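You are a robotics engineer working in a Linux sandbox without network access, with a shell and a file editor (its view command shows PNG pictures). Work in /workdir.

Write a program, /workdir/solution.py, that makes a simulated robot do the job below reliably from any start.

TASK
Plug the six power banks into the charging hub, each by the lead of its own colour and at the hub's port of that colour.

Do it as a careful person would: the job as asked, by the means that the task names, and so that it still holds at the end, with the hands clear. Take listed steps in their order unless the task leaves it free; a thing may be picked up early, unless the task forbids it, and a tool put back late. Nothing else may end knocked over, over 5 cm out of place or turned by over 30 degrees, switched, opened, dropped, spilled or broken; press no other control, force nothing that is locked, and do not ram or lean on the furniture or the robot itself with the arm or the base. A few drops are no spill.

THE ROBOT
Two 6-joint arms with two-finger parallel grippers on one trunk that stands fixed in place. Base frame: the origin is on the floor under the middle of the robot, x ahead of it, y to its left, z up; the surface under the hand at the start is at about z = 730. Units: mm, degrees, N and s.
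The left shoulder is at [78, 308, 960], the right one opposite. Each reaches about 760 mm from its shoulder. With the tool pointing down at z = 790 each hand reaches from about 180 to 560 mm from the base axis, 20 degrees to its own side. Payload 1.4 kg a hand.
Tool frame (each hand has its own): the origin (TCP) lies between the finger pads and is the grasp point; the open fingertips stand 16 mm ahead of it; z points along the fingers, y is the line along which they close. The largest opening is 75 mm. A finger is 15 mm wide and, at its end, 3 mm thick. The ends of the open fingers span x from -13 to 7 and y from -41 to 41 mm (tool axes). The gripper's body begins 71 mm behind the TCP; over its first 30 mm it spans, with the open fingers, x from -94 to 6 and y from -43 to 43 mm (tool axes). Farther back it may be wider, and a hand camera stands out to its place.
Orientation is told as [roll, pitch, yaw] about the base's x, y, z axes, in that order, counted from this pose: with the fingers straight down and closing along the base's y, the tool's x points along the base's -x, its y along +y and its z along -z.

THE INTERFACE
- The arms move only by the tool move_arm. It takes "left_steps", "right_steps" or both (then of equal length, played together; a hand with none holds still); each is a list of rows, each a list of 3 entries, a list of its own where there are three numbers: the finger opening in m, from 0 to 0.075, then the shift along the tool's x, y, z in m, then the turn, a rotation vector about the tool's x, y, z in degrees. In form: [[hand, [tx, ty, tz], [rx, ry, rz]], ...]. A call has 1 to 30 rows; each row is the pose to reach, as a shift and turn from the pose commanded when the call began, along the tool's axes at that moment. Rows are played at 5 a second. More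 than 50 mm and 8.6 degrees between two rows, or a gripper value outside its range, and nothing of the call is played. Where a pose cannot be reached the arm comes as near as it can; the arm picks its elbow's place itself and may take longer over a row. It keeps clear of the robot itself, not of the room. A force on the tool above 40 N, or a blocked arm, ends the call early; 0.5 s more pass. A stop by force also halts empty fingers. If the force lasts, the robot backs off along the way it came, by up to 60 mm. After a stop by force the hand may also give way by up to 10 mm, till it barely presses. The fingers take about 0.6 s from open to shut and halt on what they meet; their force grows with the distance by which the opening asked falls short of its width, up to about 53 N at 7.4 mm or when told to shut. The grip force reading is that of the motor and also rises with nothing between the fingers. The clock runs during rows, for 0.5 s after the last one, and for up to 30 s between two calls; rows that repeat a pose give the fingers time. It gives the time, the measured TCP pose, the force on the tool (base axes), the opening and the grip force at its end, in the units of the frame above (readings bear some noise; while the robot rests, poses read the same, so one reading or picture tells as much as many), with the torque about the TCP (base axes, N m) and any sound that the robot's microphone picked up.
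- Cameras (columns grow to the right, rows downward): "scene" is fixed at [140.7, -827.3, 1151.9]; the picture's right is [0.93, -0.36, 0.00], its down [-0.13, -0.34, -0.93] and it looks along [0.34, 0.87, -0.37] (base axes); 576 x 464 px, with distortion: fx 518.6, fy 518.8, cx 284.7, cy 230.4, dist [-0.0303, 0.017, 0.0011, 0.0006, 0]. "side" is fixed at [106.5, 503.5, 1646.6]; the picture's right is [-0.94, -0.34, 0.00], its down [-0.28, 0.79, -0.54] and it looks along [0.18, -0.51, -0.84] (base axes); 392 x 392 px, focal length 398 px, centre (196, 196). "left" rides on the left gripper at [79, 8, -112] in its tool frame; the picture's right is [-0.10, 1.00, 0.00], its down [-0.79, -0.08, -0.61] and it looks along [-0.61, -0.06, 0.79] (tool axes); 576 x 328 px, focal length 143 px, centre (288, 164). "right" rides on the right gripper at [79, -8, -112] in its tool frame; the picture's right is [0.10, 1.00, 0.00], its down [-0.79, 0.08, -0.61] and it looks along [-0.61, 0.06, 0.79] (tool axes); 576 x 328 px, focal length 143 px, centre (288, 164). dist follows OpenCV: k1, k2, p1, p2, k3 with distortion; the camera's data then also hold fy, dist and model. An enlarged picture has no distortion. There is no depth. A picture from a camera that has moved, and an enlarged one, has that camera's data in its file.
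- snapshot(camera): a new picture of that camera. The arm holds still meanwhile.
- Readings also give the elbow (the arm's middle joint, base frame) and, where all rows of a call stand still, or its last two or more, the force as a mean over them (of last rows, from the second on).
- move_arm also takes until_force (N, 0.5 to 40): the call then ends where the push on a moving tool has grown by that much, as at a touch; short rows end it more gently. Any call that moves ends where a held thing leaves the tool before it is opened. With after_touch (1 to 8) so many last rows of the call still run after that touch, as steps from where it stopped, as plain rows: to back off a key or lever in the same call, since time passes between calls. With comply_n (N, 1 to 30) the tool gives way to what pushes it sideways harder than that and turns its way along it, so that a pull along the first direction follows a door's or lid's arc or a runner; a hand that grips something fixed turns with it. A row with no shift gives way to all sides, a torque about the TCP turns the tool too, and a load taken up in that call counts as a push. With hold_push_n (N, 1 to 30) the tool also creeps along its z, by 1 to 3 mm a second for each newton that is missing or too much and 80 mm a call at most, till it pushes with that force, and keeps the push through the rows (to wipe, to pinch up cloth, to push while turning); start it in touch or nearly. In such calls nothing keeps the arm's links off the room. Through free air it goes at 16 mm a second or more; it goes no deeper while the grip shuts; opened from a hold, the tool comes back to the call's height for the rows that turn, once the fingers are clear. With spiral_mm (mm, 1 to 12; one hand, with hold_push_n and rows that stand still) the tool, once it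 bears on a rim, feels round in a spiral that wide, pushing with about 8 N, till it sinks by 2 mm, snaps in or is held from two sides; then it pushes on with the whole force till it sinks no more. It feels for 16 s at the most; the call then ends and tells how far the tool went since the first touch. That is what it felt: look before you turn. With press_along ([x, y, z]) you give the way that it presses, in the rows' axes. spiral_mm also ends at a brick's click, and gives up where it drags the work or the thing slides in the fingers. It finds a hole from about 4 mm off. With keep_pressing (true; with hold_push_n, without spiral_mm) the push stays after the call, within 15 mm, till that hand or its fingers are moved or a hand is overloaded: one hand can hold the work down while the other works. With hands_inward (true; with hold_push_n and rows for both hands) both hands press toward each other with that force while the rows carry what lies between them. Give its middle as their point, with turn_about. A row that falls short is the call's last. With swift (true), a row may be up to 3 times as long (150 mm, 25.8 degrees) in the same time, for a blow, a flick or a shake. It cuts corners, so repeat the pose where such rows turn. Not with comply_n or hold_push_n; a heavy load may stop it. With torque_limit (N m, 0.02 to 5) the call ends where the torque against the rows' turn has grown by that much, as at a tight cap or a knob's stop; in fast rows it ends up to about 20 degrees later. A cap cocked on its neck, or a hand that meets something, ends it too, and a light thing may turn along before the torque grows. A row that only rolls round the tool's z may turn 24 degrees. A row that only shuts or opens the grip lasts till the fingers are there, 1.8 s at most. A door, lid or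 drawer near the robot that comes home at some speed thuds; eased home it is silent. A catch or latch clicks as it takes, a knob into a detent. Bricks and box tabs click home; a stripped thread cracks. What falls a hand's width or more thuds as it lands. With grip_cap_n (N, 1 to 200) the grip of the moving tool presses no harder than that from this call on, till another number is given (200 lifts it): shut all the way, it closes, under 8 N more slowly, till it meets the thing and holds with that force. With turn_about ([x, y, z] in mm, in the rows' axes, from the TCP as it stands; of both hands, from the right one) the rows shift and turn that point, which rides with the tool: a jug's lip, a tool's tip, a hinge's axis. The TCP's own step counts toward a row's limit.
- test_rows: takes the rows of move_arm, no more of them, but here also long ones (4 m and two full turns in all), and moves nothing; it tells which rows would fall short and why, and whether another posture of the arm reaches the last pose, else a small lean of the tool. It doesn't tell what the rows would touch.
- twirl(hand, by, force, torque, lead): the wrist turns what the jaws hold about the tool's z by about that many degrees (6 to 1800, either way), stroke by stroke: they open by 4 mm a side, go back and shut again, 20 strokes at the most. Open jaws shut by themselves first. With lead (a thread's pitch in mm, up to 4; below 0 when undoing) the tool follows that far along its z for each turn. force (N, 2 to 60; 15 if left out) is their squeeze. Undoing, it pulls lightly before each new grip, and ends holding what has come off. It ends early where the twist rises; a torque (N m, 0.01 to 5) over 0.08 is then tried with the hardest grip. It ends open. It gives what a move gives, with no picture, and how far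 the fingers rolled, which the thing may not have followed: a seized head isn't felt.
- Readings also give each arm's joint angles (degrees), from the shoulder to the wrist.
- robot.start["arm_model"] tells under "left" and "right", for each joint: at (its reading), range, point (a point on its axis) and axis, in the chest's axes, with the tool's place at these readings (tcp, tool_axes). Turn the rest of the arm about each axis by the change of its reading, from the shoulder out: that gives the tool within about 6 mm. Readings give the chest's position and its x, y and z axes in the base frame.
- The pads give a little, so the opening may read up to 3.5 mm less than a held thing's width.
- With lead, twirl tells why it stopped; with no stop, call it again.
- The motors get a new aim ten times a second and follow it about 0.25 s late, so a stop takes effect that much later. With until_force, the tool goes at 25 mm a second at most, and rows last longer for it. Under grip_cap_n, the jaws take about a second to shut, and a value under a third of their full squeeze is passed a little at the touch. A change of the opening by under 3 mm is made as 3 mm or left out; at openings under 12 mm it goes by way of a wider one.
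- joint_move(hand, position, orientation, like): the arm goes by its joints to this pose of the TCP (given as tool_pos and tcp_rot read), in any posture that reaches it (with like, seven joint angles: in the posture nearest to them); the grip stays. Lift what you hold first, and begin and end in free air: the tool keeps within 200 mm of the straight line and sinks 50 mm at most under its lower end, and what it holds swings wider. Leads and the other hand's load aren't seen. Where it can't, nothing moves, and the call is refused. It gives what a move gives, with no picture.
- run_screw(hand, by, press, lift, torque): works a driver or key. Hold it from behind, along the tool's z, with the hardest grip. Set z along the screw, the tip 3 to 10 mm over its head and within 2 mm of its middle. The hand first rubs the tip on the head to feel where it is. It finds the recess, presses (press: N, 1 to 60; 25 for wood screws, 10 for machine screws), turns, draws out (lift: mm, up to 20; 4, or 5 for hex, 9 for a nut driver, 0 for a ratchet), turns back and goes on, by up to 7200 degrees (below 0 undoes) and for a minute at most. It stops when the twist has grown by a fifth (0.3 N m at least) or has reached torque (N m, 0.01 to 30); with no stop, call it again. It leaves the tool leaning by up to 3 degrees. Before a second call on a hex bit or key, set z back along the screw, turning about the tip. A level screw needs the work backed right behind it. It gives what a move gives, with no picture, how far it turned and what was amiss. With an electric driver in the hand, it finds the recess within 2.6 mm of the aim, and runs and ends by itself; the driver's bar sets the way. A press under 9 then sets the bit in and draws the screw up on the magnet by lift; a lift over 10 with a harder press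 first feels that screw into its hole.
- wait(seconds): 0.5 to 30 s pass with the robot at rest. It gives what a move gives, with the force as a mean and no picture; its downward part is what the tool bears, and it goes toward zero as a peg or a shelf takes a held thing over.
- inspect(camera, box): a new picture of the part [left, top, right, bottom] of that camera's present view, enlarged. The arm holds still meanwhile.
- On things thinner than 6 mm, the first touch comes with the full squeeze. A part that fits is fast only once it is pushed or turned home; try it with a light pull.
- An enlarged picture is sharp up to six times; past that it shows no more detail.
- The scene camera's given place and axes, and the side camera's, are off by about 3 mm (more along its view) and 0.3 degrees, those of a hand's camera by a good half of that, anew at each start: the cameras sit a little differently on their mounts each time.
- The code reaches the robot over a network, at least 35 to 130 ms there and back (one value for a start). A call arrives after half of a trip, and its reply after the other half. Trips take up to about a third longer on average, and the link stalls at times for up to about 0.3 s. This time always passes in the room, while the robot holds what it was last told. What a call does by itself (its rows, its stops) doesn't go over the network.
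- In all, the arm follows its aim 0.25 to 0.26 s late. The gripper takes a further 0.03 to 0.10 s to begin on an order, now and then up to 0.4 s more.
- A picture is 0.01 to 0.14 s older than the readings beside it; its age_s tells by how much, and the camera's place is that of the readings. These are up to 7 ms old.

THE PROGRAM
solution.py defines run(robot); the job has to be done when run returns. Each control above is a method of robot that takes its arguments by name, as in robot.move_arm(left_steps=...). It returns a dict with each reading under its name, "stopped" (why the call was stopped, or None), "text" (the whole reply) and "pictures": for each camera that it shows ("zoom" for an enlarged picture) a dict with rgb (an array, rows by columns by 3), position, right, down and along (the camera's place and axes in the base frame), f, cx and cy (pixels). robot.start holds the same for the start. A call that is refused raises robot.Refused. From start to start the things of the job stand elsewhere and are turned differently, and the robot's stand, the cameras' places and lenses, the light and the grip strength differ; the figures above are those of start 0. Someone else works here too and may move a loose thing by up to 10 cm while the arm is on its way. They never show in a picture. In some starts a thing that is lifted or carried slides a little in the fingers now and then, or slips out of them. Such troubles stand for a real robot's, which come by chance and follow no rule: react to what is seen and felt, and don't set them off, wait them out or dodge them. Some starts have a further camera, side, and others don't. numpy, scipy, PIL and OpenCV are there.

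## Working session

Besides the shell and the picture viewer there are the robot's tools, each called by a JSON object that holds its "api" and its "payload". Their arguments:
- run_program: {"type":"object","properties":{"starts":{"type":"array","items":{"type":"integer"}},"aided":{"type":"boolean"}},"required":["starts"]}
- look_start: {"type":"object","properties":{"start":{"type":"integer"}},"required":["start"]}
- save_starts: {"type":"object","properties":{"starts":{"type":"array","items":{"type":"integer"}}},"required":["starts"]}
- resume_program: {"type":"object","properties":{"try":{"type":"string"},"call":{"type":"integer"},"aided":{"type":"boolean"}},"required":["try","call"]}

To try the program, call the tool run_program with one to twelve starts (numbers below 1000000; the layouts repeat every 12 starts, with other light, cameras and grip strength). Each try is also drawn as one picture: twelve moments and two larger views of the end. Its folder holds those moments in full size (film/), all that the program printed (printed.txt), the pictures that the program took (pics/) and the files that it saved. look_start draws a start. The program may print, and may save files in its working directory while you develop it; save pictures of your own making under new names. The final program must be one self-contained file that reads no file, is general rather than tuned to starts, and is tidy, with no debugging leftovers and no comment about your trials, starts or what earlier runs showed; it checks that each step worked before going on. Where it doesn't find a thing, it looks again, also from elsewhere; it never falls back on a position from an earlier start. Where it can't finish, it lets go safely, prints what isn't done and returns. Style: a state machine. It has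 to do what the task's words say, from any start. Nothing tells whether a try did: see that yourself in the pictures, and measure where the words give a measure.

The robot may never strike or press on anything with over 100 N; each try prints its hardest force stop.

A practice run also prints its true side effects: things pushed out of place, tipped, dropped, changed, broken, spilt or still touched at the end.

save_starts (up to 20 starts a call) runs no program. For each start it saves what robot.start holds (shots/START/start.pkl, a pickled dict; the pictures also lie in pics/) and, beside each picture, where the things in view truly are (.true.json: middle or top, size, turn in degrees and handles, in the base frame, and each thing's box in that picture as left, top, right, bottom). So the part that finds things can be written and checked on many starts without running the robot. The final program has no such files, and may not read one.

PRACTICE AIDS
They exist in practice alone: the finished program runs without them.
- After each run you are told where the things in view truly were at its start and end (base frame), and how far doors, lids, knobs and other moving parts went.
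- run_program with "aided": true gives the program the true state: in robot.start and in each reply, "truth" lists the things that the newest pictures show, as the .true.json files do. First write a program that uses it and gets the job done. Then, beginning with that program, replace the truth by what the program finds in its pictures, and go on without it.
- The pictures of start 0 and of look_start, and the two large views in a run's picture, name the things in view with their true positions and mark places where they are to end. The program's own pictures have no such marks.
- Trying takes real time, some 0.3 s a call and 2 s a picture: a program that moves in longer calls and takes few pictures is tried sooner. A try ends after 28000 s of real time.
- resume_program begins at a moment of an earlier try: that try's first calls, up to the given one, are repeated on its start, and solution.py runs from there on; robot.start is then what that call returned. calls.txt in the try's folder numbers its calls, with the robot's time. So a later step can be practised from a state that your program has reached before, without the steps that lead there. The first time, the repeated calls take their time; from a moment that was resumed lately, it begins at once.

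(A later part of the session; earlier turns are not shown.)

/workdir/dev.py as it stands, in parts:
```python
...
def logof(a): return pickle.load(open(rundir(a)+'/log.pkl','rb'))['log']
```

{"api": "run_program", "payload": {"starts": [13,17,19,20,21,22]}}

```text
start 13: the program ran to its end; ended at 961 s after 812 calls; force stops 0; side effects: none; picture: runs/037_start13/film.png
truly, at the start (base frame, mm): orange lead middle [297.0, 267.0, 733.0]; orange large plug middle [414.0, 303.0, 734.0], turned -70.0 degrees; orange small plug middle [397.0, 340.0, 734.0], turned -62.0 degrees; red lead middle [343.0, 228.0, 733.0]; red large plug middle [471.0, 245.0, 734.0], turned -92.0 degrees; red small plug middle [458.0, 201.0, 734.0], turned -86.0 degrees; blue lead middle [347.0, 136.0, 732.0]; blue large plug middle [455.0, 75.0, 734.0], turned -109.0 degrees; blue small plug middle [469.0, 117.0, 734.0], turned -109.0 degrees; yellow lead middle [372.0, 26.0, 732.0]; yellow large plug middle [495.0, 11.0, 734.0], turned -107.0 degrees; yellow small plug middle [482.0, -31.0, 734.0], turned -107.0 degrees; purple lead middle [321.0, -157.0, 732.0]; purple large plug middle [444.0, -140.0, 734.0], turned -72.0 degrees; purple small plug middle [430.0, -98.0, 734.0], turned -72.0 degrees; green lead middle [270.0, -236.0, 732.0]
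truly, at the end (base frame, mm): orange lead middle [413.0, -101.0, 747.0]; orange large plug middle [518.0, -40.0, 764.0], turned -90.0 degrees; orange small plug middle [518.0, -170.0, 764.0], turned -90.0 degrees; red lead middle [428.0, 202.0, 746.0]; red large plug middle [517.0, 68.0, 764.0], turned -91.0 degrees; red small plug middle [518.0, 315.0, 764.0], turned -89.0 degrees; blue lead middle [428.0, -11.0, 744.0]; blue large plug middle [517.0, 104.0, 764.0], turned -90.0 degrees; blue small plug middle [518.0, -124.0, 764.0], turned -90.0 degrees; yellow lead middle [417.0, 100.0, 745.0]; yellow large plug middle [518.0, -4.0, 764.0], turned -90.0 degrees; yellow small plug middle [487.0, 225.0, 764.0], turned -89.0 degrees; purple lead middle [435.0, -91.0, 749.0]; purple large plug middle [517.0, 32.0, 764.0], turned -90.0 degrees; purple small plug middle [518.0, -214.0, 764.0], turned -91.0 degrees; green lead middle [407.0, 202.0, 748.0]

start 17: the program ran to its end; ended at 782 s after 617 calls; force stops 0; side effects: none; picture: runs/037_start17/film.png
truly, at the start (base frame, mm): orange lead middle [239.0, 294.0, 732.0]; orange large plug middle [361.0, 270.0, 734.0], turned -91.0 degrees; orange small plug middle [361.0, 314.0, 734.0], turned -91.0 degrees; red lead middle [288.0, 166.0, 732.0]; red large plug middle [396.0, 227.0, 734.0], turned -71.0 degrees; red small plug middle [410.0, 186.0, 734.0], turned -71.0 degrees; blue lead middle [368.0, 87.0, 732.0]; blue large plug middle [489.0, 60.0, 734.0], turned -92.0 degrees; blue small plug middle [491.0, 104.0, 734.0], turned -92.0 degrees; yellow lead middle [326.0, 17.0, 732.0]; yellow large plug middle [450.0, 7.0, 734.0], turned -105.0 degrees; yellow small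 plug middle [439.0, -36.0, 734.0], turned -105.0 degrees; purple lead middle [344.0, -177.0, 734.0]; purple large plug middle [460.0, -136.0, 734.0], turned -64.0 degrees; purple small plug middle [440.0, -97.0, 734.0], turned -62.0 degrees; green lead middle [270.0, -218.0, 732.0]
truly, at the end (base frame, mm): orange lead middle [410.0, -102.0, 747.0]; orange large plug middle [518.0, -40.0, 764.0], turned -90.0 degrees; orange small plug middle [518.0, -169.0, 764.0], turned -90.0 degrees; red lead middle [433.0, 190.0, 747.0]; red large plug middle [517.0, 68.0, 764.0], turned -90.0 degrees; red small plug middle [517.0, 315.0, 764.0], turned -89.0 degrees; blue lead middle [428.0, -9.0, 747.0]; blue large plug middle [517.0, 104.0, 764.0], turned -90.0 degrees; blue small plug middle [517.0, -125.0, 764.0], turned -90.0 degrees; yellow lead middle [428.0, 111.0, 745.0]; yellow large plug middle [518.0, -4.0, 764.0], turned -90.0 degrees; yellow small plug middle [517.0, 225.0, 764.0], turned -90.0 degrees; purple lead middle [433.0, -90.0, 745.0]; purple large plug middle [517.0, 32.0, 764.0], turned -90.0 degrees; purple small plug middle [518.0, -214.0, 764.0], turned -92.0 degrees; green lead middle [408.0, 202.0, 747.0]

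start 19: the program ran to its end; ended at 1034 s after 784 calls; force stops 0; side effects: none; picture: runs/037_start19/film.png
truly, at the start (base frame, mm): orange lead middle [286.0, 275.0, 732.0]; orange large plug middle [408.0, 255.0, 734.0], turned -89.0 degrees; orange small plug middle [407.0, 299.0, 734.0], turned -89.0 degrees; red lead middle [263.0, 188.0, 734.0]; red large plug middle [387.0, 220.0, 734.0], turned -87.0 degrees; red small plug middle [382.0, 174.0, 735.0], turned -86.0 degrees; blue lead middle [318.0, 160.0, 733.0]; blue large plug middle [419.0, 86.0, 734.0], turned -116.0 degrees; blue small plug middle [437.0, 126.0, 734.0], turned -116.0 degrees; yellow lead middle [365.0, 31.0, 732.0]; yellow large plug middle [486.0, 3.0, 734.0], turned -113.0 degrees; yellow small plug middle [468.0, -37.0, 734.0], turned -113.0 degrees; purple lead middle [340.0, -87.0, 732.0]; purple large plug middle [454.0, -135.0, 734.0], turned -102.0 degrees; purple small plug middle [464.0, -92.0, 734.0], turned -103.0 degrees; green lead middle [257.0, -192.0, 732.0]
truly, at the end (base frame, mm): orange lead middle [410.0, -100.0, 747.0]; orange large plug middle [517.0, -40.0, 764.0], turned -90.0 degrees; orange small plug middle [518.0, -169.0, 764.0], turned -91.0 degrees; red lead middle [436.0, 191.0, 748.0]; red large plug middle [517.0, 68.0, 764.0], turned -90.0 degrees; red small plug middle [516.0, 315.0, 764.0], turned -89.0 degrees; blue lead middle [434.0, -5.0, 747.0]; blue large plug middle [517.0, 104.0, 764.0], turned -90.0 degrees; blue small plug middle [518.0, -124.0, 764.0], turned -91.0 degrees; yellow lead middle [427.0, 110.0, 746.0]; yellow large plug middle [517.0, -4.0, 764.0], turned -90.0 degrees; yellow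 small plug middle [517.0, 224.0, 764.0], turned -88.0 degrees; purple lead middle [433.0, -90.0, 746.0]; purple large plug middle [517.0, 32.0, 764.0], turned -90.0 degrees; purple small plug middle [516.0, -215.0, 764.0], turned -91.0 degrees; green lead middle [407.0, 198.0, 747.0]

start 20: the program ran to its end; ended at 980 s after 784 calls; force stops 1, the hardest at 40 N; side effects: none; picture: runs/037_start20/film.png
truly, at the start (base frame, mm): orange lead middle [267.0, 190.0, 732.0]; orange large plug middle [383.0, 232.0, 734.0], turned -60.0 degrees; orange small plug middle [361.0, 270.0, 734.0], turned -60.0 degrees; red lead middle [359.0, 219.0, 734.0]; red large plug middle [481.0, 232.0, 734.0], turned -95.0 degrees; red small plug middle [477.0, 189.0, 734.0], turned -95.0 degrees; blue lead middle [324.0, 7.0, 732.0]; blue large plug middle [441.0, 48.0, 734.0], turned -61.0 degrees; blue small plug middle [419.0, 86.0, 734.0], turned -61.0 degrees; yellow lead middle [303.0, -101.0, 732.0]; yellow large plug middle [416.0, -48.0, 734.0], turned -75.0 degrees; yellow small plug middle [427.0, -91.0, 734.0], turned -75.0 degrees; purple lead middle [378.0, -66.0, 733.0]; purple large plug middle [498.0, -87.0, 734.0], turned -88.0 degrees; purple small plug middle [496.0, -44.0, 734.0], turned -88.0 degrees; green lead middle [351.0, -176.0, 732.0]
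truly, at the end (base frame, mm): orange lead middle [409.0, -131.0, 755.0]; orange large plug middle [518.0, -90.0, 764.0], turned -90.0 degrees; orange small plug middle [518.0, -219.0, 764.0], turned -92.0 degrees; red lead middle [437.0, 141.0, 753.0]; red large plug middle [517.0, 18.0, 764.0], turned -90.0 degrees; red small plug middle [517.0, 265.0, 764.0], turned -89.0 degrees; blue lead middle [433.0, -62.0, 753.0]; blue large plug middle [517.0, 54.0, 764.0], turned -90.0 degrees; blue small plug middle [518.0, -174.0, 764.0], turned -91.0 degrees; yellow lead middle [427.0, 61.0, 747.0]; yellow large plug middle [517.0, -54.0, 764.0], turned -90.0 degrees; yellow small plug middle [518.0, 175.0, 764.0], turned -89.0 degrees; purple lead middle [439.0, -142.0, 745.0]; purple large plug middle [517.0, -18.0, 764.0], turned -89.0 degrees; purple small plug middle [517.0, -264.0, 764.0], turned -91.0 degrees; green lead middle [409.0, 154.0, 744.0]
orange large plug: its port does not show
orange large plug: the left arm was stopped: stopped in row 1 (left hand): the force on the tool passed its limit at 40 N (the readings are from after the stop); the commanded pose is now the measured one

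start 21: the program ran to its end; ended at 941 s after 715 calls; force stops 0; side effects: none; picture: runs/037_start21/film.png
truly, at the start (base frame, mm): orange lead middle [255.0, 303.0, 732.0]; orange large plug middle [369.0, 255.0, 734.0], turned -103.0 degrees; orange small plug middle [378.0, 298.0, 734.0], turned -103.0 degrees; red lead middle [255.0, 134.0, 733.0]; red large plug middle [382.0, 147.0, 734.0], turned -96.0 degrees; red small plug middle [371.0, 90.0, 734.0], turned -95.0 degrees; blue lead middle [357.0, 88.0, 732.0]; blue large plug middle [481.0, 95.0, 734.0], turned -77.0 degrees; blue small plug middle [470.0, 138.0, 734.0], turned -78.0 degrees; yellow lead middle [316.0, -43.0, 734.0]; yellow large plug middle [410.0, 26.0, 735.0], turned -66.0 degrees; yellow small plug middle [432.0, 8.0, 735.0], turned -61.0 degrees; purple lead middle [371.0, -34.0, 733.0]; purple large plug middle [473.0, -103.0, 734.0], turned -115.0 degrees; purple small plug middle [492.0, -63.0, 734.0], turned -115.0 degrees; green lead middle [248.0, -208.0, 732.0]
truly, at the end (base frame, mm): orange lead middle [409.0, -101.0, 746.0]; orange large plug middle [517.0, -40.0, 764.0], turned -90.0 degrees; orange small plug middle [517.0, -169.0, 764.0], turned -93.0 degrees; red lead middle [433.0, 192.0, 746.0]; red large plug middle [518.0, 68.0, 764.0], turned -90.0 degrees; red small plug middle [517.0, 315.0, 764.0], turned -89.0 degrees; blue lead middle [426.0, -9.0, 748.0]; blue large plug middle [517.0, 104.0, 764.0], turned -90.0 degrees; blue small plug middle [516.0, -125.0, 764.0], turned -90.0 degrees; yellow lead middle [425.0, 114.0, 745.0]; yellow large plug middle [518.0, -4.0, 764.0], turned -90.0 degrees; yellow small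 plug middle [518.0, 224.0, 764.0], turned -89.0 degrees; purple lead middle [432.0, -91.0, 747.0]; purple large plug middle [518.0, 32.0, 764.0], turned -90.0 degrees; purple small plug middle [517.0, -214.0, 763.0], turned -93.0 degrees; green lead middle [409.0, 203.0, 746.0]
yellow large plug: it is not where it was seen
blue large plug: the fingers shut to 0 mm on its cable

start 22: the program ran to its end; ended at 844 s after 648 calls; force stops 0; side effects: none; picture: runs/037_start22/film.png
truly, at the start (base frame, mm): orange lead middle [367.0, 261.0, 732.0]; orange large plug middle [489.0, 278.0, 734.0], turned -73.0 degrees; orange small plug middle [477.0, 320.0, 734.0], turned -72.0 degrees; red lead middle [284.0, 209.0, 733.0]; red large plug middle [402.0, 195.0, 735.0], turned -109.0 degrees; red small plug middle [398.0, 152.0, 734.0], turned -108.0 degrees; blue lead middle [354.0, 60.0, 735.0]; blue large plug middle [478.0, 73.0, 734.0], turned -75.0 degrees; blue small plug middle [464.0, 116.0, 734.0], turned -75.0 degrees; yellow lead middle [321.0, 41.0, 732.0]; yellow large plug middle [445.0, 9.0, 734.0], turned -114.0 degrees; yellow small plug middle [417.0, -33.0, 734.0], turned -109.0 degrees; purple lead middle [332.0, -36.0, 734.0]; purple large plug middle [415.0, -129.0, 734.0], turned -128.0 degrees; purple small plug middle [441.0, -94.0, 734.0], turned -128.0 degrees; green lead middle [297.0, -274.0, 733.0]
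truly, at the end (base frame, mm): orange lead middle [409.0, -99.0, 747.0]; orange large plug middle [518.0, -40.0, 764.0], turned -90.0 degrees; orange small plug middle [517.0, -170.0, 764.0], turned -90.0 degrees; red lead middle [433.0, 191.0, 746.0]; red large plug middle [517.0, 68.0, 764.0], turned -90.0 degrees; red small plug middle [518.0, 315.0, 764.0], turned -90.0 degrees; blue lead middle [427.0, -10.0, 746.0]; blue large plug middle [517.0, 104.0, 764.0], turned -90.0 degrees; blue small plug middle [517.0, -125.0, 764.0], turned -90.0 degrees; yellow lead middle [426.0, 110.0, 748.0]; yellow large plug middle [517.0, -3.0, 764.0], turned -91.0 degrees; yellow small plug middle [518.0, 225.0, 764.0], turned -90.0 degrees; purple lead middle [435.0, -92.0, 746.0]; purple large plug middle [517.0, 32.0, 764.0], turned -90.0 degrees; purple small plug middle [517.0, -215.0, 764.0], turned -90.0 degrees; green lead middle [411.0, 217.0, 747.0]
```

```bash
cd /workdir; python e20.py 037_start13 | cut -c1-230; python e20.py 037_start20 | cut -c1-230;  python e20.py 037_start22 | cut -c1-230 | tail -12; cat e16.py e27.py e22.py
```

```text
== 37_start13

brypgo
@36 bS (-60,67,-19) t1.43#17 L firm co1.0 ly2x0.85#20 g11.2 go1 !snap F21>6.5
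@67 bL (-71,10,55) t1.49#29 L firm ly2x0.81#32 g14.7 go1 !snap F22>8.5
rypgo
@111 rL trace HOIST L src(-60,195) at(-289,185) to(-310,180) c1.1 h222 y-10>0#47 p3.1
@130 rL (-92,224,-2) t1.52#51 L firm ly2x0.93#54 g14.7 go2s F22>0.6 go3 !snap F22>8.4
@181 rS (-77,145,59) t1.40#72 L firm ly2x0.84#75 g11.2 go1 !snap F21>6.7
ypgo
@225 yS trace HOIST L src(-48,-81) at(-259,-8) to(-310,-60) c2.4 h222 y-2>29#90 p2.4
@244 yS (-87,-7,23) t1.25#94 L firm sw15 co4.6 ly3x0.89#98 g11.2 go2 !snap F21>7.3
@280 yL (-84,69,-58) t1.23#108 awk15.2
@283 yL trace L src(-84,69) at(-138,176) by(-34,126) c-1.9#110 p3.1
@299 yL (-146,142,-98) t1.43#114 L firm ly2x0.87#117 g14.7 go4 !snap F22>9.1
pgo
@349 pS (-100,-148,18) t1.08#135 R firm co4.8 sn20 ly2x0.86#138 g11.2 go2 !snap F21>6.9
@383 pL (-83,-190,31) t1.17#148 R firm ly2x0.84#151 g14.7 go2 !snap F22>8.6
go
@429 gL (-142,-248,15) t1.13#167 R firm drop ly2x0.88#172 g14.7
@453 gL (-172,-113,47) t1.38#175 L firm ly2x0.91#178 g14.7 go1 !snap F22>9.1
@485 gS (-132,-244,-79) t1.44#187 R firm drop ly2x0.78#192 g11.2
@509 gS (-128,-206,-72) t1.23#195 L firm ly2x0.86#198 g11.2 go1 !snap F21>6.5
@540 oL (-127,285,-2) t1.26#207 L firm sw20 co2.8 ly2x0.85#210 g14.7 go3 !snap F22>7.3
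@602 oS trace L src(-351,6) at(-311,-18) by(145,0) c-1.8#237 p3.1
@627 oS (-338,-8,-175) t1.50#241 awk-0.0
@630 oS trace L src(-338,-8) at(-291,-2) by(130,0) c-2.2#243 p2.1
@646 oS (-223,-1,172) t1.22#247 R at6/180 co3.0 drop ly2x0.65#250 g11.5
@667 oS (-232,10,133) t0.98#253 R firm ly2x0.89#256 g7.0
@688 oS (-234,2,98) t1.39#260 R firm ly2x0.86#263 g11.2 go2 !snap F21>7.1
review gL0.3 gS-0.5 bL-0.2 bS0.5 rL-0.4 rS0.3 pL0.3 pS1.5 yL-0.4 yS- oL-2.2 oS0.8 ly2x0.86#263 g14.7 F22>7.7
review gL0.3 gS-0.5 bL-0.2 bS0.3 rL-0.4 rS0.3 pL0.1 pS1.3 yL-0.4 yS- oL-0.4 oS0.8
> finish  @810 958s
real 1252s cpu 53s calls 812 sim 961
== 37_start20

gpybro
@36 gL (-59,-148,2) t1.41#17 R firm co1.0 ly2x0.92#20 g14.5 go2 !snap F22>8.6
@69 gS (-50,-188,-47) t1.54#30 R firm drop ly2x0.86#35 g11.2
@93 gS (-87,-138,-53) t1.46#38 L firm ly6x0.89#45 g11.2 go1 !snap F21>7.4
pybro
@149 pS trace HOIST R src(-34,-43) at(-237,-63) to(-310,-60) c1.8 h206 y-6>-29#60 p3.3
@169 pL (-124,-173,-30) t1.41#64 R firm ly2x0.91#67 g14.7 go5 !snap F22>9.6
@207 pS (-118,-118,-62) t1.33#80 R firm ly2x0.89#83 g11.2 go2 !snap F21>6.7
ybro
@253 yS (-103,-90,15) t1.58#99 L firm co3.9 sn20 ly2x0.89#102 g11.2 go2 !snap F21>6.7
@287 yL (-103,-36,-66) t1.43#112 L firm ly2x0.91#115 g14.8 go1 !snap F22>8.2
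bro
@333 bS trace HOIST L src(-106,96) at(-325,69) to(-330,-120) c2.7 h222 y11>29#130 p3.1
@361 bL (-103,-52,24) t1.53#134 L firm sn6 ly2x0.91#137 g14.8 go2s !snap F22>8.9
@394 bS (-108,10,-36) t1.16#147 awk13.9
@397 bS trace L src(-108,10) at(-191,55) by(-81,81) c-2.1#149 p2.7
@413 bS (-202,129,6) t1.34#153 L firm co3.7 sn29 drop ly2x0.88#158 g11.2
@439 bS (-239,127,64) t1.13#161 R firm ly3x0.89#165 g11.2 go2s !snap F21>7.0
ro
@488 rL trace HOIST L src(-51,232) at(-267,232) to(-310,200) c1.9 h214 y-25>14#181 p2.5
@507 rL (-113,272,17) t1.46#185 L firm ly3x0.91#189 g14.7 go1 !snap F22>8.2
@539 rS (-86,175,47) t1.45#198 L firm co2.4 ly2x0.86#201 g11.2 go1 !snap F21>7.1
@569 oL (-150,231,26) t1.35#210 L firm co1.0 ly2x0.89#213 g14.7 T:its port does not show
@597 oL (-161,240,41) t1.49#219 L firm co1.0 !force T:the left arm was stopped: stoppe
@621 oL (-158,243,42) t1.42#229 L firm co1.0 ly2x0.90#232 g14.7 go5 F22>0.2 go4 !snap F22>8.5
@680 oS (-193,242,71) t1.43#254 L firm drop ly2x0.89#259 g11.2
@704 oS (-172,197,79) t1.51#262 R firm ly2x0.89#265 g11.1 go4 !snap F21>7.0
review gL0.3 gS0.0 bL-0.4 bS0.5 rL-0.2 rS0.5 pL0.1 pS0.5 yL-0.7 yS0.5 oL-0.4 oS0.8
> finish  @782 977s
real 1282s cpu 56s calls 784 sim 980
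og
@386 oS trace HOIST L src(-53,271) at(-255,177) to(-310,140) c3.6 h222 y21>29#150 p3.1
@406 oL (-110,229,31) t1.23#154 L firm co1.0 ly2x0.84#157 g14.8 go2 !snap F22>8.2
@439 oS (-117,242,65) t1.45#167 L firm drop ly2x0.83#172 g11.2
@464 oS (-190,135,81) t1.55#175 R firm ly2x0.81#178 g11.2 go3 !snap F21>6.5
@499 gL (-133,-253,25) t1.20#189 awk0.0
@507 gL trace HOIST R src(-133,-253) at(-303,-384) to(-310,-200) c7.3 h254 y101>45#193 p3.1
@526 gL (-106,-53,33) t1.54#197 L firm co2.8 sn9 ly2x0.81#200 g14.8 go2 !snap F22>9.4
@561 gS (-124,-98,-29) t1.09#210 L firm co6.7 sn31 sh6 ly3x0.84#214 g11.2 go3 F21>0.7 go2 !snap F21>7.7
review gL0.1 gS1.0 bL-0.2 bS-0.2 rL0.6 rS0.8 pL0.6 pS1.0 yL0.1 yS0.5 oL0.1 oS0.3
> finish  @646 842s
real 1105s cpu 62s calls 648 sim 844
# e16.py RUN:idx,idx ... full pictures, rotated, with plug outline and port mark
from dev import *
ims=[]; C={}
for a in sys.argv[1:]:
  r,ii=a.split(':')
  if r not in C: C={r:logof(r)}
  for i in ii.split(','):
    L=C[r][int(i)]; v=view_of(L); v.rgb=(255*(v.rgb/255.)**.7).astype(np.uint8)
    if 'plug' in L:
        shape=SMALL if L.get('shape')=='small' else LARGE
        im=draw(v,L['plug'],[Part(shape.body,2)],(),1,True).copy()
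    else: im=v.rgb[::-1,::-1].copy()
    cv2.putText(im,r[9:]+':'+i+' '+L['tag'],(2,14),0,.5,(255,255,255)); ims.append(im)
sheet(ims,3 if len(ims)>4 else 2)
# e27.py RUN:i-j ... ortho mosaics of the wide views in these ranges
from dev import *
ims=[];C={}
for a in sys.argv[1:]:
    r,ij=a.split(':'); i,j=map(int,ij.split('-'))
    if r not in C: C={r:logof(r)}
    x,y=np.mgrid[30:-380:-1.,340:-400:-1.]; P=np.stack([x,y,0*x+3],-1)
    out=np.zeros(x.shape+(3,),np.uint8); best=np.full(x.shape,1e9)
    for l in C[r][i:j+1]:
        if l['f']>300: continue
        v=view_of(l); px=v.project(P).astype(np.float32)
        im=cv2.remap((255*(v.rgb/255.)**.7).astype(np.uint8),px,None,cv2.INTER_LINEAR)
        fing=np.zeros(v.kind.shape,np.uint8)
        for f in v.fingers: cv2.fillConvexPoly(fing,cv2.convexHull(np.clip(v.project(carry(v.T,f)),-2e4,2e4).astype(np.int32)),1)
        ok=(px[...,0]>0)&(px[...,0]<575)&(px[...,1]>0)&(px[...,1]<327)
        d=np.where(ok,norm(P-v.T[:3,3],axis=-1)+500.*cv2.remap(fing,px,None,cv2.INTER_NEAREST),1e9)
        m=d<best; out[m]=im[m]; best[m]=d[m]
    cv2.putText(out,a[9:],(2,400),0,.6,(255,255,255)); ims.append(out)
sheet(ims,2)
# e22.py RUN:idx:x,y[,z][:halfwidth mm] ... crops round a station point
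from dev import *
ims=[];C={}
for a in sys.argv[1:]:
    r,ii,xy,*w=a.split(':'); w=float(w[0]) if w else 90
    if r not in C: C={r:logof(r)}
    p=np.array(([*map(float,xy.split(','))]+[4])[:3])
    for i in ii.split(','):
        l=C[r][int(i)]; v=view_of(l); c=v.project(p); k=int(w*v.f/norm(p-v.T[:3,3]))
        im=cv2.getRectSubPix((255*(v.rgb/255.)**.75).astype(np.uint8),(2*k,int(1.5*k)),tuple(map(float,c)))[::-1,::-1]
        im=cv2.resize(im,(400,300),interpolation=cv2.INTER_CUBIC); cv2.putText(im,r[9:]+':'+i+' '+l['tag'],(2,14),0,.5,(255,255,255)); ims.append(im)
sheet(ims,4 if len(ims)!=6 else 3)
```

```bash
cd /workdir && python - <<'E'
from dev import *
L=logof('037_start13')
for i,l in enumerate(L):
    if i>95 and (l['tag'] in('review','scan')): print(i,l['tag'],round(l['f']),l['T'][:3,3].round(),end=' | ')
E
echo; sed -n '/> release yellow small/,/> release yellow large/p' runs/037_start13/out.txt | cut -c1-200 | head -60; sed -n '/> take orange large/,/> take orange large/p' runs/037_start20/out.txt | cut -c1-260 | head -60; cat src/d_arm.py
```

```text
106 scan 286 [-161.   64.  288.] | 112 scan 286 [-201.  197.  290.] | 127 scan 286 [-193.  204.  284.] | 128 scan 286 [-191.   60.  284.] | 129 scan 286 [-197.    9.  286.] | 130 scan 286 [-198. -211.  289.] | 131 scan 286 [-277. -212.  297.] | 132 scan 286 [-266.  -65.  301.] | 133 scan 286 [-278.  209.  302.] | 146 scan 286 [-154. -206.  290.] | 159 scan 286 [-193. -210.  282.] | 160 scan 286 [-194.  -94.  291.] | 161 scan 286 [-195.  -94.  288.] | 162 scan 286 [-192.  209.  287.] | 163 scan 286 [-276.  211.  297.] | 164 scan 286 [-282.    9.  299.] | 165 scan 286 [-279. -208.  300.] | 173 scan 286 [-229. -122.  294.] | 185 scan 286 [-200. -298.  287.] | 193 scan 286 [-194. -218.  289.] | 205 scan 286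 [-196.  287.  290.] | 219 scan 286 [-197.  309.  290.] | 220 scan 286 [-193.  210.  289.] | 221 scan 286 [-195.   59.  287.] | 222 scan 286 [-199.    7.  288.] | 223 scan 286 [-197. -209.  290.] | 224 scan 286 [-276. -209.  298.] | 225 scan 286 [-263.  -62.  299.] | 226 scan 286 [-280.  210.  300.] | 227 scan 286 [-141.  296.  224.] | 228 scan 286 [-141.  145.  224.] | 229 scan 286 [-140.   26.  222.] | 230 scan 286 [-165.  -20.  223.] | 231 scan 286 [-142. -303.  228.] | 239 scan 286 [-254.   -2.  298.] | 245 scan 286 [-255.    5.  302.] | 251 scan 286 [-239.  -79.  298.] | 258 scan 286 [-242.  -81.  299.] | 271 review 286 [-105. -289.  250.] | 272 review 429 [-105. -289.  250.] | 273 review 286 [-105. -263.  250.] | 274 review 429 [-105. -263.  250.] | 275 review 286 [-117. -219.  249.] | 276 review 429 [-117. -219.  249.] | 277 review 286 [-131. -176.  251.] | 278 review 429 [-131. -177.  250.] | 279 review 286 [-135. -166.  251.] | 280 review 429 [-135. -166.  251.] | 281 review 286 [-138. -170.  242.] | 282 review 429 [-138. -170.  242.] | 283 review 286 [-133. -169.  251.] | 284 review 429 [-133. -169.  251.] | 285 review 286 [-148. -152.  239.] | 286 review 429 [-148. -152.  239.] | 287 review 286 [-151. -144.  241.] | 288 review 429 [-151. -144.  241.] | 289 review 286 [-115.  178.  250.] | 290 review 429 [-115.  178.  250.] | 291 review 286 [-108.  196.  249.] | 292 review 429 [-108.  196.  249.] | 293 review 286 [-107.  189.  250.] | 294 review 429 [-107.  189.  250.] | 295 review 286 [-114.  185.  242.] | 296 review 429 [-114.  185.  241.] | 297 review 286 [-109.  189.  250.] | 298 review 429 [-109.  189.  250.] | 301 review 286 [-106. -289.  250.] | 302 review 429 [-106. -289.  250.] | 303 review 286 [-106. -260.  249.] | 304 review 429 [-106. -260.  249.] |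 305 review 286 [-117. -219.  250.] | 306 review 429 [-117. -219.  250.] | 307 review 286 [-130. -176.  250.] | 308 review 429 [-130. -176.  250.] | 309 review 286 [-134. -166.  251.] | 310 review 429 [-134. -166.  250.] | 311 review 286 [-149. -150.  241.] | 312 review 429 [-149. -150.  241.] | 313 review 286 [-151. -143.  241.] | 314 review 429 [-151. -143.  241.] | 315 review 286 [-112.  178.  251.] | 316 review 429 [-112.  177.  251.] | 317 review 286 [-106.  197.  251.] | 318 review 429 [-106.  197.  251.] | 319 review 286 [-106.  191.  251.] | 320 review 429 [-106.  191.  251.] | 321 review 286 [-113.  185.  241.] | 322 review 429 [-113.  185.  241.] | 323 review 286 [-109.  189.  247.] | 324 review 429 [-109.  189.  247.] | 


# ---------------------------------------------------------------- the arms

STIFFNESS = np.radians([80, 80, 80, 10, 10, 10])  # N m for each degree that a joint lags its aim
OPEN = 75.0
FULL_SQUEEZE = 200
TABLE_LEVEL = 730.0
TRUNK_EDGE = np.array([160.0, 845.0])  # x and z of the upper front edge of the plate that the arms stand on
CORNER = np.array([7.0, 0, 16])  # the lowest place of the fingertips, with the tool tilted forward


def fingers(opening):
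    """Points on each of the two fingers, in the tool's frame."""
    up = np.arange(0, 88, 4.0)
    thickness = np.interp(up, [0, 27, 60, 87], [2.5, 8.5, 21, 26])
    one = np.concatenate([np.stack([7 - deep * (14 + 0.9 * up), opening / 2 + out * thickness, 16 - up], 1)
                          for deep in (0, 0.5, 1) for out in (0, 1)])
    return [one, one * [1, -1, 1]]


class Trouble(Exception):
    """A step that did not work."""


class Arm:
    """One arm. Its poses are true ones in the station's frame: the readings, corrected by the joints' offsets."""

    def __init__(self, robot, side):
        start = robot.start
        self.robot, self.side, self.sign = robot, side, 1 if side == 'left' else -1
        self.chain = Chain(start['arm_model'][side], pose(start['chest position'], np.transpose(start['chest axes'])))
        self.station = pose([0, 0, TABLE_LEVEL])
        self.offsets = self.usual_offsets = np.zeros(6)
        self.opening, self.sounds = OPEN, set()
        self.take(start)
        self.aim = self.read
        picture = start['pictures'][side]
        self.cast = colour_cast(picture['rgb'])
        self.lens = View(picture, self.cast)
        self.mount = inv(self.read) @ self.lens.read

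    def take(self, reply):
        self.read = pose(reply[self.side + '_tool_pos'], euler(*reply[self.side + '_tcp_rot'])) @ tool((0, 0, 0), 0)
        self.q = self.chain.solve(self.read, np.array(reply[self.side + '_joint angles'])[Chain.JOINTS])[0]
        self.gap = reply[self.side + '_finger_gap']
        self.stopped = reply['stopped']
        self.listen(reply)

    def listen(self, reply):
        self.sounds |= {sound for sound in ('snap', 'pop') if sound in reply.get('heard', '')}

    def correction(self, q, offsets=None):
        """Turns a pose that is read at the joint angles q into the true one."""
        offsets = self.offsets if offsets is None else offsets
        return inv(self.station) @ self.chain.forward(q + offsets) @ inv(self.chain.forward(q))

    def where(self):
        return self.correction(self.q) @ self.read

    def fingertips(self):
        return carry(self.where(), CORNER)

    def joints(self, T):
        return self.chain.solve(self.station @ T, self.q + self.offsets)[0] - self.offsets

    def reserve(self, T, bend=48):
        """How far the joints stay from their limits and the hand from the trunk; below 0 the pose is out of reach.

        The elbow has to be bent that much, as a stretched arm is hard to place.
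        """
        goal = self.station @ T
        swing = self.sign * np.degrees(np.arctan2(*(self.chain.points[0] - goal[:3, 3])[1::-1] * [1, -1]))
        q, miss = self.chain.solve(goal, np.array([swing, 40, 90, 30, 90, 0.0]))
        q = q - self.usual_offsets
        bulges = carry(self.chain.forward(q), [self.mount[:3, 3], (0, 35, -85), (0, -35, -85), (-70, 0, -80), (0, 0, 0)])
        clear = norm(np.maximum(bulges[:, ::2] - TRUNK_EDGE, 0), axis=1).min() - 42
        return -miss if miss > 0.5 else min(abs(q[:, None] - self.chain.limits).min() - 8, q[2] - bend, clear)

    def spans(self, places):
        """Which of these places on the table are near enough to the shoulder to be worth a try."""
        return norm(places - carry(inv(self.station), self.chain.points[0])[:2], axis=1) < 570

    def within_reach(self, T):
        """That pose, drawn toward the middle of the arm's range till the arm reaches it."""
        easy = carry(inv(self.station), [380, self.sign * 280, 900])
        for _ in range(40):
            if self.reserve(T) >= 0:
                break
            T = pose((easy - T[:3, 3]) * [1, 1, 0] * 0.06) @ T
        return T

    def leaning(self, T):
        """That pose, with the fingers turned away from the shoulder as far as the wrist needs at that height."""
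        away = (T[:3, 3] - carry(inv(self.station), self.chain.points[0])) * [1, 1, 0]
        lean = np.interp(T[2, 3], [90, 280, 400], [0, 25, 42]) * np.cross(away, [0, 0, 1]) / norm(away)
        return pose(T[:3, 3], turn(lean) @ T[:3, :3])

    def room(self, T, opening, solids):
        """How near the hand would come to the boxes around these solids."""
        camera = self.mount[:3, 3] + np.mgrid[-1:2, -1:2, -1:2].reshape(3, -1).T * 18
        points = carry(T, np.concatenate(fingers(opening) + [camera]))
        return min(norm(points - np.clip(points, solid.min(0), solid.max(0)), axis=1).min() for solid in solids)

    def rows(self, aims):
        steps = [inv(self.aim) @ aim for aim in aims]
        return {self.side + '_steps': [[self.opening / 1000, (step[:3, 3] / 1000).tolist(), turn_of(step).tolist()] for step in steps]}

    def can_go(self, *goals):
        """Asks the robot whether the arm would get through these poses."""
        return 'fall short' not in self.robot.test_rows(**self.rows([self.chain.forward(self.joints(T)) for T in goals]))['text']

    def play(self, aims, may_stall=False, **options):
        """Commands these poses (as they would be read), one to a row where the step allows it."""
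        while aims:
            aims = [row for start, goal in zip([self.aim] + aims, aims) for row in self.line(start, goal, 45)]
            now, aims = aims[:30], aims[30:]
            reply = self.robot.move_arm(**self.rows(now), **options)
            self.take(reply)
            self.aim = self.read if self.stopped else now[-1]
            if self.stopped and not (may_stall and 'blocked' in self.stopped):
                raise Trouble(f'the {self.side} arm was stopped: {self.stopped}')
            if 'out of reach' in reply['text']:
                dbg('   SHORT', [l for l in reply['text'].split('\n') if 'out of reach' in l][0][50:], self.read[:3, 3], angles(self.read @ tool((0, 0, 0), 0)))  #D
                self.settle()

    def settle(self):
        """Commands the pose that the arm is at. A row that falls short leaves the commanded pose unknown."""
        self.aim = self.read
        goal = self.station @ self.within_reach(inv(self.station) @ self.read)
        self.take(self.robot.joint_move(hand=self.side, position=goal[:3, 3].tolist(), like=np.insert(self.q, 2, 0).tolist(),
                                        orientation=angles(goal @ tool((0, 0, 0), 0)).tolist()))
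        self.aim = self.read if self.stopped else goal

    def line(self, start, goal, pace):
        count = int(np.ceil(max(norm(goal[:3, 3] - start[:3, 3]) / pace, norm(turn_of(goal @ inv(start))) / 7.5, 0.1)))
        return [between(start, goal, k / count) for k in range(1, count + 1)]

    def move(self, *goals, pace=35.0, lead=0.0, rest=1):
        """Goes through the goals in straight lines, pace mm to a row. The joints aim past them by lead."""
        aims = [self.aim]
        for goal in goals:
            aims += self.line(aims[-1], self.chain.forward(self.joints(goal) + lead), pace)
        self.play(aims[1:] + aims[-1:] * rest)

    def lead_for(self, force, point):
        """How far the joints must aim past their place for the point to push with that force."""
        _, axes, points = self.chain.links(self.q + self.offsets)
        return np.cross(axes, carry(self.station, point) - points) @ (self.station[:3, :3] @ force) / 1000 / STIFFNESS

    def register(self, view, parts, reaches=(5, 3, 1.5, 0.7), least=60):
        """Refines the joints' offsets for this posture by the parts of the station that the view shows."""
        fit = Fit([view], parts, lambda x, _: view.T @ inv(self.correction(view.q, self.offsets + x) @ view.read),
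                  np.full(6, 0.5), reaches)
        if fit.matched >= least:
            self.offsets = self.offsets + fit.x
            view.T = self.correction(view.q) @ view.read
        return fit.matched >= least

    def grip(self, opening, squeeze=FULL_SQUEEZE):
        self.opening = opening
        self.play([self.aim] * (3 if squeeze == FULL_SQUEEZE else 8), grip_cap_n=squeeze)

    def look(self, target, zoom):
        size = np.array(self.lens.kind.shape[::-1])
        box = np.round(size / zoom)
        corner = np.clip(np.round(self.lens.project(target, self.where() @ self.mount) - box / 2), 0, size - box)
        reply = self.robot.inspect(camera=self.side, box=np.r_[corner, corner + box].astype(int).tolist())
        self.listen(reply)
        view = View(reply['pictures']['zoom'], self.cast)
        view.q, view.T = self.q, self.correction(self.q) @ view.read
        view.fingers = [carry(inv(self.mount), finger) for finger in fingers(self.gap)]
        return view
```

```bash
cd /workdir && python e16.py 037_start13:106,112,127,316,320,324 && grep -n "yellow" runs/037_start13/out.txt | head -40; grep -n -B12 -A22 "does not show" runs/037_start20/out.txt | cut -c1-260 | head -90
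```

```text
83:  bank yellow [1.0 174.0 0.3] 0.6 49
93:> trace yellow small plug @225 287s
99:> study yellow small plug @244 332s
120:> study yellow large plug @280 372s
123:> trace yellow large plug @283 374s
129:> study yellow large plug @299 398s
232:  bank yellow [-28.3 173.6 -0.1] 0.6 21
250-choose o oL(-158,229,24):0.0 oS(-182,270,30):-0.0
251-> study orange large plug @569 741s
252-  study [-149.8 230.9 4.4] [0.7 -0.4 25.9] 1.35 #210
253-  grasp left firm tilt 41 play 14 sweep 0 cost 1.0 first 0.0 snag 0 shove 0 
254-  lying 0.91 [0.9 -0.4 3.5] 8.0 [0.7 1.0 25.6] corner [0.6 -0.6 52.6] #212
255-  err [-0.9 2.7 0.0]
256-  err [-1.3 1.4 -0.5]
257-  lying 0.89 [2.8 0.9 -3.1] 4.9 [0.6 1.3 25.7] corner [-2.3 -0.5 1.4] #213
258-  gap 14.7 [-1.9 -1.1 2.1]
259-> offer  @583 756s
260-  held 0.82 [-0.2 -0.2 -0.2] [0.3 -1.0 -0.9] gap 14.7 seat [2.0 -0.2 -1.6 0.3 -0.7 -0.9] #215
261-  sighted False #216
262:TROUBLE its port does not show
263-> scan  @595 775s
264-choose o oL(-164,239,41):0.0 oS(-184,259,51):-0.0
265-> study orange large plug @597 777s
266-  study [-160.9 240.3 4.4] [-0.2 0.2 41.0] 1.49 #219
267-  grasp left firm tilt 41 play 14 sweep 0 cost 1.0 first 0.0 snag 0 shove 0 
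268-  lying 0.89 [4.6 -1.5 1.0] 5.4 [0.9 1.3 40.2] corner [-1.4 3.4 51.5] #221
269-  err [-0.0 0.2 1.5]
270-  lying 0.88 [2.5 1.4 -3.6] 1.8 [0.9 1.2 40.7] corner [-3.6 1.8 1.4] #222
271-  lying 0.87 [1.3 0.5 -0.2] 1.6 [0.9 1.1 40.5] corner [-4.7 2.3 1.5] #223
272-  lying 0.90 [0.3 0.0 0.3] 1.9 [0.9 1.2 40.5] corner [-4.9 2.3 1.2] #224
273-  lying 0.87 [0.6 0.5 -0.2] 1.7 [1.0 1.0 41.2] corner [-5.5 2.3 1.4] #225
274-  lying 0.84 [-0.2 0.0 -0.1] 1.5 [1.1 0.9 41.8] corner [-5.0 2.1 1.6] #226
275-   ! 796.0 stopped in row 1 (left hand): the force on the tool passed its limit at 40 N (the readings are from after the stop); the commanded pose is now the measured one None
276-TROUBLE the left arm was stopped: stopped in row 1 (left hand): the force on the tool passed its limit at 40 N (the readings are from after the stop); the commanded pose is now the measured one
277-> scan  @619 799s
278-choose o oL(-161,242,43):0.0 oS(-186,260,47):-0.0
279-> study orange large plug @621 801s
280-  study [-157.6 243.4 4.5] [-0.1 0.4 42.2] 1.42 #229
281-  grasp left firm tilt 41 play 14 sweep 0 cost 1.0 first 2.0 snag 0 shove 0 
282-  lying 0.85 [4.4 -1.8 1.2] 5.6 [1.0 1.5 41.7] corner [-3.4 4.2 49.1] #231
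283-  err [-0.9 2.5 0.1]
284-  err [0.5 -0.5 1.1]
```

View /workdir/v/m.png

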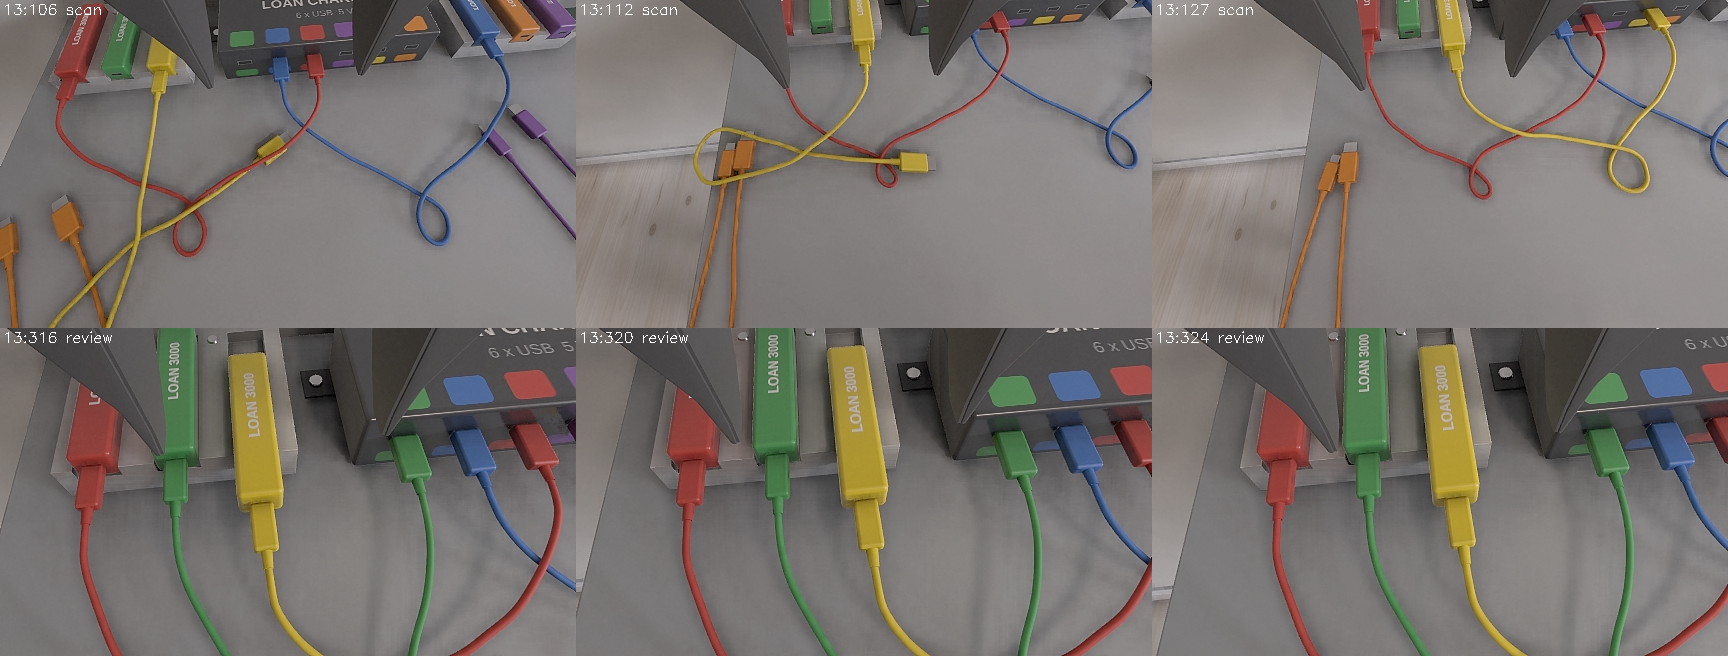

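```bash
cd /workdir && sed -n 93,140p runs/037_start13/out.txt | cut -c1-200; sed -n 226,240p runs/037_start13/out.txt | cut -c1-200; grep -n "^review" runs/037_start13/out.txt | cut -c1-500
```

```text
> trace yellow small plug @225 287s
  hoist left [-47.9 -81.0] [-258.6 -7.5] [-310.0 -60.0] cost 2.4 hook 29 [-106.7 31.9] hang 222 yaw -2>29 spot -92 #90
  pinch 2.4 [-0.3 3.6 0.0] [0.8 3.5 3.6]
  pulled 2.4
> scan  @242 329s
choose y yL(-100,53,22):3.7 yS(-87,-7,22):5.1
> study yellow small plug @244 332s
  study [-87.2 -7.2 4.1] [0.2 0.3 22.7] 1.25 #94
  grasp left firm tilt 30 play 9 sweep 15 cost 4.6 first 4.6 snag 0 shove 0 
  lying 0.79 [-2.1 -0.2 3.6] 7.6 [0.1 7.0 21.1] corner [17.6 -3.1 48.7] #96
  err [0.4 1.4 -1.0]
  lying 0.89 [-2.2 0.2 -0.5] 7.1 [-0.3 5.3 16.8] corner [7.6 0.8 -2.3] #97
  lying 0.89 [-1.2 2.1 -0.5] 6.6 [-0.4 4.8 14.5] corner [0.7 -1.0 -1.5] #98
  gap 11.2 [0.5 -1.7 -1.5]
> offer  @261 348s
  held 0.67 [1.7 0.6 0.2] [0.6 -0.0 -1.2] gap 11.2 seat [0.6 0.6 1.7 0.6 -0.1 -1.2] #100
  bank red [1.3 265.5 -0.2] 0.2 42
  bank green [0.1 220.2 0.1] -0.3 36
  sighted True #101
  tip [-0.9 0.3 -1.8] #103 
  tip [0.1 0.9 0.2] #104 
  go [0.3 0.9 0.1]
   ! 366.5 None snap
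  tip [7.3 -0.2 1.5] #105 
  F 21
> scan  @278 370s
choose y yL(-83,69,-59):14.8r8
> study yellow large plug @280 372s
  study [-83.9 69.3 4.5] [-2.2 0.3 -57.6] 1.23 #108
  awkward 15.2
> trace yellow large plug @283 374s
  tug left [-83.9 69.3] [-138.1 175.5] [-33.6 125.6] cost -1.9 hook 0 [-140.5 185.2]  #110
  pinch 3.1 [-16.3 6.2 0.0] [0.1 -2.3 1.1]
  pulled 3.1
> scan  @297 396s
choose y yL(-146,141,-98):0.0
> study yellow large plug @299 398s
  study [-146.3 141.9 4.5] [-0.2 0.2 -98.2] 1.43 #114
  grasp left firm tilt 30 play 14 sweep 0 cost 0.0 first 0.0 snag 0 shove 0 
  lying 0.87 [0.3 1.3 2.4] 6.9 [0.5 5.0 -97.3] corner [0.2 6.1 46.2] #116
  err [-1.6 0.4 1.8]
  lying 0.87 [-1.1 -0.8 -0.3] 6.6 [0.4 5.8 -97.7] corner [-0.4 0.9 -0.8] #117
  gap 14.7 [-0.7 0.9 -0.8]
> offer  @312 413s
  held 0.65 [0.1 0.6 0.2] [-0.6 -0.5 -0.8] gap 14.7 seat [0.2 0.6 0.9 -0.6 0.4 -0.8] #119
  sighted True #120
  tip [0.6 -0.3 1.2] #122 
  tip [-1.2 0.4 -2.4] #123 
  err [-2.7 0.6 -0.6]
  lying 0.86 [-0.3 -0.3 -0.4] 5.6 [-1.2 2.6 -72.1] corner [-1.7 -0.9 -0.2] #198
  gap 11.2 [-1.5 -2.2 -0.4]
> offer  @523 657s
  held 0.68 [-1.0 0.8 0.9] [-0.5 -0.6 -2.2] gap 11.2 seat [0.4 0.8 1.3 -0.5 -0.8 -2.2] #200
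  bank red [0.6 265.2 0.1] 0.1 25
  bank yellow [-28.3 173.6 -0.1] 0.6 21
  sighted True #201
  tip [-1.3 0.2 1.1] #203 
  held 0.62 [-0.1 -0.0 -0.1] [0.1 -0.7 0.6] gap 11.2 seat [2.0 0.7 0.5 -0.4 -1.5 -1.5] #200
  go [0.3 0.3 0.4]
   ! 674.6 None snap
  tip [6.5 -0.0 0.6] #204 
  F 21
> scan  @538 679s
315:review gL[0.3 0.3 0.3 0.1 0.3 0.3] gS[-0.2 -0.5 -0.5 -0.2 -0.5] bL[-0.4 -0.2] bS[0.0 0.3 0.5 0.8 1.0] rL[-0.4 -0.4 -0.4] rS[0.3 0.3 0.3] pL[0.1 0.3 0.1 0.3 0.1 0.3] pS[1.8 1.5 1.3] yL[-0.4 -1.0 -0.4 -0.2] yS[] oL[-2.2 -2.2 -2.0 -2.2] oS[0.8 0.5 0.8]
320:review gL[0.1 0.3 0.6 0.3 0.1 0.3] gS[0.0 -0.2 -0.5 -0.5 -0.5] bL[-0.2 -0.2] bS[0.3 0.3 0.8] rL[-0.7 -0.4 -0.4] rS[0.3 0.5 0.3] pL[0.3 0.1 0.1 0.1] pS[1.5 1.3 1.3] yL[-0.4 -0.7] yS[] oL[-0.2 -0.4 -0.4] oS[0.5 0.8 0.8]
```

```bash
cd /workdir && python e22.py 037_start13:106,107,109,110,112,113,115,118:-20,175,30:130 && grep -n "" runs/037_start13/calls.txt | sed -n 283,332p | cut -c1-120; cat z_log.py
```

```text
283:283 374.1 s inspect
284:284 376.1 s move_arm
285:285 376.1 s inspect
286:286 377.6 s move_arm
287:287 377.6 s inspect
288:288 378.0 s test_rows
289:289 381.1 s move_arm
290:290 381.2 s inspect
291:291 382.6 s move_arm
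292:292 384.4 s move_arm
293:293 387.3 s move_arm
294:294 389.5 s move_arm
295:295 393.0 s move_arm
296:296 394.4 s move_arm
297:297 395.8 s move_arm
298:298 398.5 s move_arm
299:299 398.6 s inspect
300:300 400.1 s move_arm
301:301 400.1 s inspect
302:302 400.3 s inspect
303:303 400.7 s test_rows
304:304 404.6 s move_arm
305:305 404.7 s inspect
306:306 404.9 s inspect
307:307 406.7 s move_arm
308:308 408.0 s move_arm
309:309 409.8 s move_arm
310:310 409.8 s inspect
311:311 411.2 s move_arm
312:312 412.8 s move_arm
313:313 416.8 s move_arm
314:314 416.8 s inspect
315:315 417.0 s inspect
316:316 418.3 s move_arm
317:317 419.9 s move_arm
318:318 419.9 s inspect
319:319 421.8 s move_arm
320:320 421.8 s inspect
321:321 425.1 s move_arm
322:322 425.1 s inspect
323:323 428.0 s move_arm
324:324 428.0 s inspect
325:325 430.9 s move_arm
326:326 430.9 s inspect
327:327 433.8 s move_arm
328:328 433.8 s inspect
329:329 437.5 s move_arm
330:330 437.5 s inspect
331:331 438.6 s move_arm
332:332 439.9 s move_arm


import pickle, time, traceback, zlib
LOG=[]; CALLS=[0]; CHECK={}; NOW=[0,'']
np.set_printoptions(suppress=True,precision=1,linewidth=170,formatter={'float_kind':lambda v:'%.1f'%v})
_f=open('out.txt','w')
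def dbg(*a): print(*a,file=_f,flush=True)
_look=Arm.look
def look(self,target,zoom):
    v=_look(self,target,zoom); v.n=len(LOG)
    LOG.append(dict(side=self.side,jpg=cv2.imencode('.png',v.rgb)[1],f=v.f,c=v.centre,read=v.read,q=v.q,T=v.T,cast=self.cast,tag=NOW[1],offsets=self.offsets.copy(),station=self.station.copy(),hand=self.read,gap=self.gap,fingers=v.fingers,t=NOW[0]))
    return v
Arm.look=look
_reg=Arm.register
def register(self,view,*a,**k):
    ok=_reg(self,view,*a,**k); LOG[view.n].update(T=view.T,reg=ok); return ok
Arm.register=register
def mark(v,plug):
    LOG[v.n].update(plug=plug.T,shape=plug.shape.name,colour=plug.colour,T=v.T); return '#%d'%v.n
class Spy:
    def __init__(s,r): s.r=r; s.start=r.start; s.Refused=r.Refused
    def __getattr__(s,n):
        def call(**k):
            CALLS[0]+=1; r=getattr(s.r,n)(**k); NOW[0]=r.get('t',NOW[0])
            if r.get('heard') or r.get('stopped'): dbg('   !',r.get('t'),r.get('stopped'),r.get('heard'))
            if CALLS[0]>MAXCALLS: raise SystemExit
            return r
        return call
class _P(pickle.Pickler):
    def persistent_id(s,o):
        if isinstance(o,Spy): return 'robot'
        if o is LARGE: return 'L'
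        if o is SMALL: return 'S'
        if isinstance(o,Part): return 'part'
        if isinstance(o,type) and o.__name__ in('Job','Arm','Chain','View','Station','End','Plug','Plan','Grasp','Tug','Hoist'): return 'c'+o.__name__
        if isinstance(o,View) and getattr(o,'n',None) is not None: return 'view'
        if isinstance(o,Plan) and o is not s.keep[0] and o is not s.keep[1]: return 'view'
def checkpoint(job,state):
    import io
    NOW[1]=state.__name__
    if state.__name__ in('scan','study','trace','offer','review','finish'): dbg('>',state.__name__,job.end.name if job.end and state.__name__ in('study','trace') else '','@%d %.0fs'%(CALLS[0],NOW[0]))
    if state.__name__ in('scan','study','trace','offer','review'):
        b=io.BytesIO(); lens=[(a.lens.hue,a.lens.purity,a.lens.light,a.lens.tinted,a.lens.rgb) for a in job.arms]
        for a in job.arms: a.lens.hue=a.lens.purity=a.lens.light=a.lens.tinted=a.lens.rgb=None
        P=_P(b); P.keep=(job.plan,job.end and job.end.plug and job.end.plug.plan); P.dump((job,state.__name__)); CHECK[CALLS[0]]=zlib.compress(b.getvalue(),1)
def run(robot):
    import io,base64
    t0=time.time(); spy=Spy(robot); state=None
    try:
        if RESUME:
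            class U(pickle.Unpickler):
                def persistent_load(s,i): return spy if i=='robot' else LARGE if i=='L' else SMALL if i=='S' else globals()[i[1:]] if i[0]=='c' else None
            job,name=U(io.BytesIO(zlib.decompress(base64.b64decode(RESUME[1])))).load(); state=getattr(job,name); CALLS[0]=RESUME[0]
            job.station.__dict__.pop('parts',None)
        else: job=Job(spy)
        (EXPERIMENT or Job.run)(job,state)
    except SystemExit: dbg('MAXCALLS')
    except Exception: dbg(traceback.format_exc()); print('CRASH',traceback.format_exc()[-400:])
    finally:
        dbg('real %.0fs cpu %.0fs calls %d sim %.0f'%(time.time()-t0,time.process_time(),CALLS[0],NOW[0]))
        pickle.dump(dict(log=LOG),open('log.pkl','wb')); pickle.dump(CHECK,open('check.pkl','wb'))
RESUME=None; MAXCALLS=4000; EXPERIMENT=None
```

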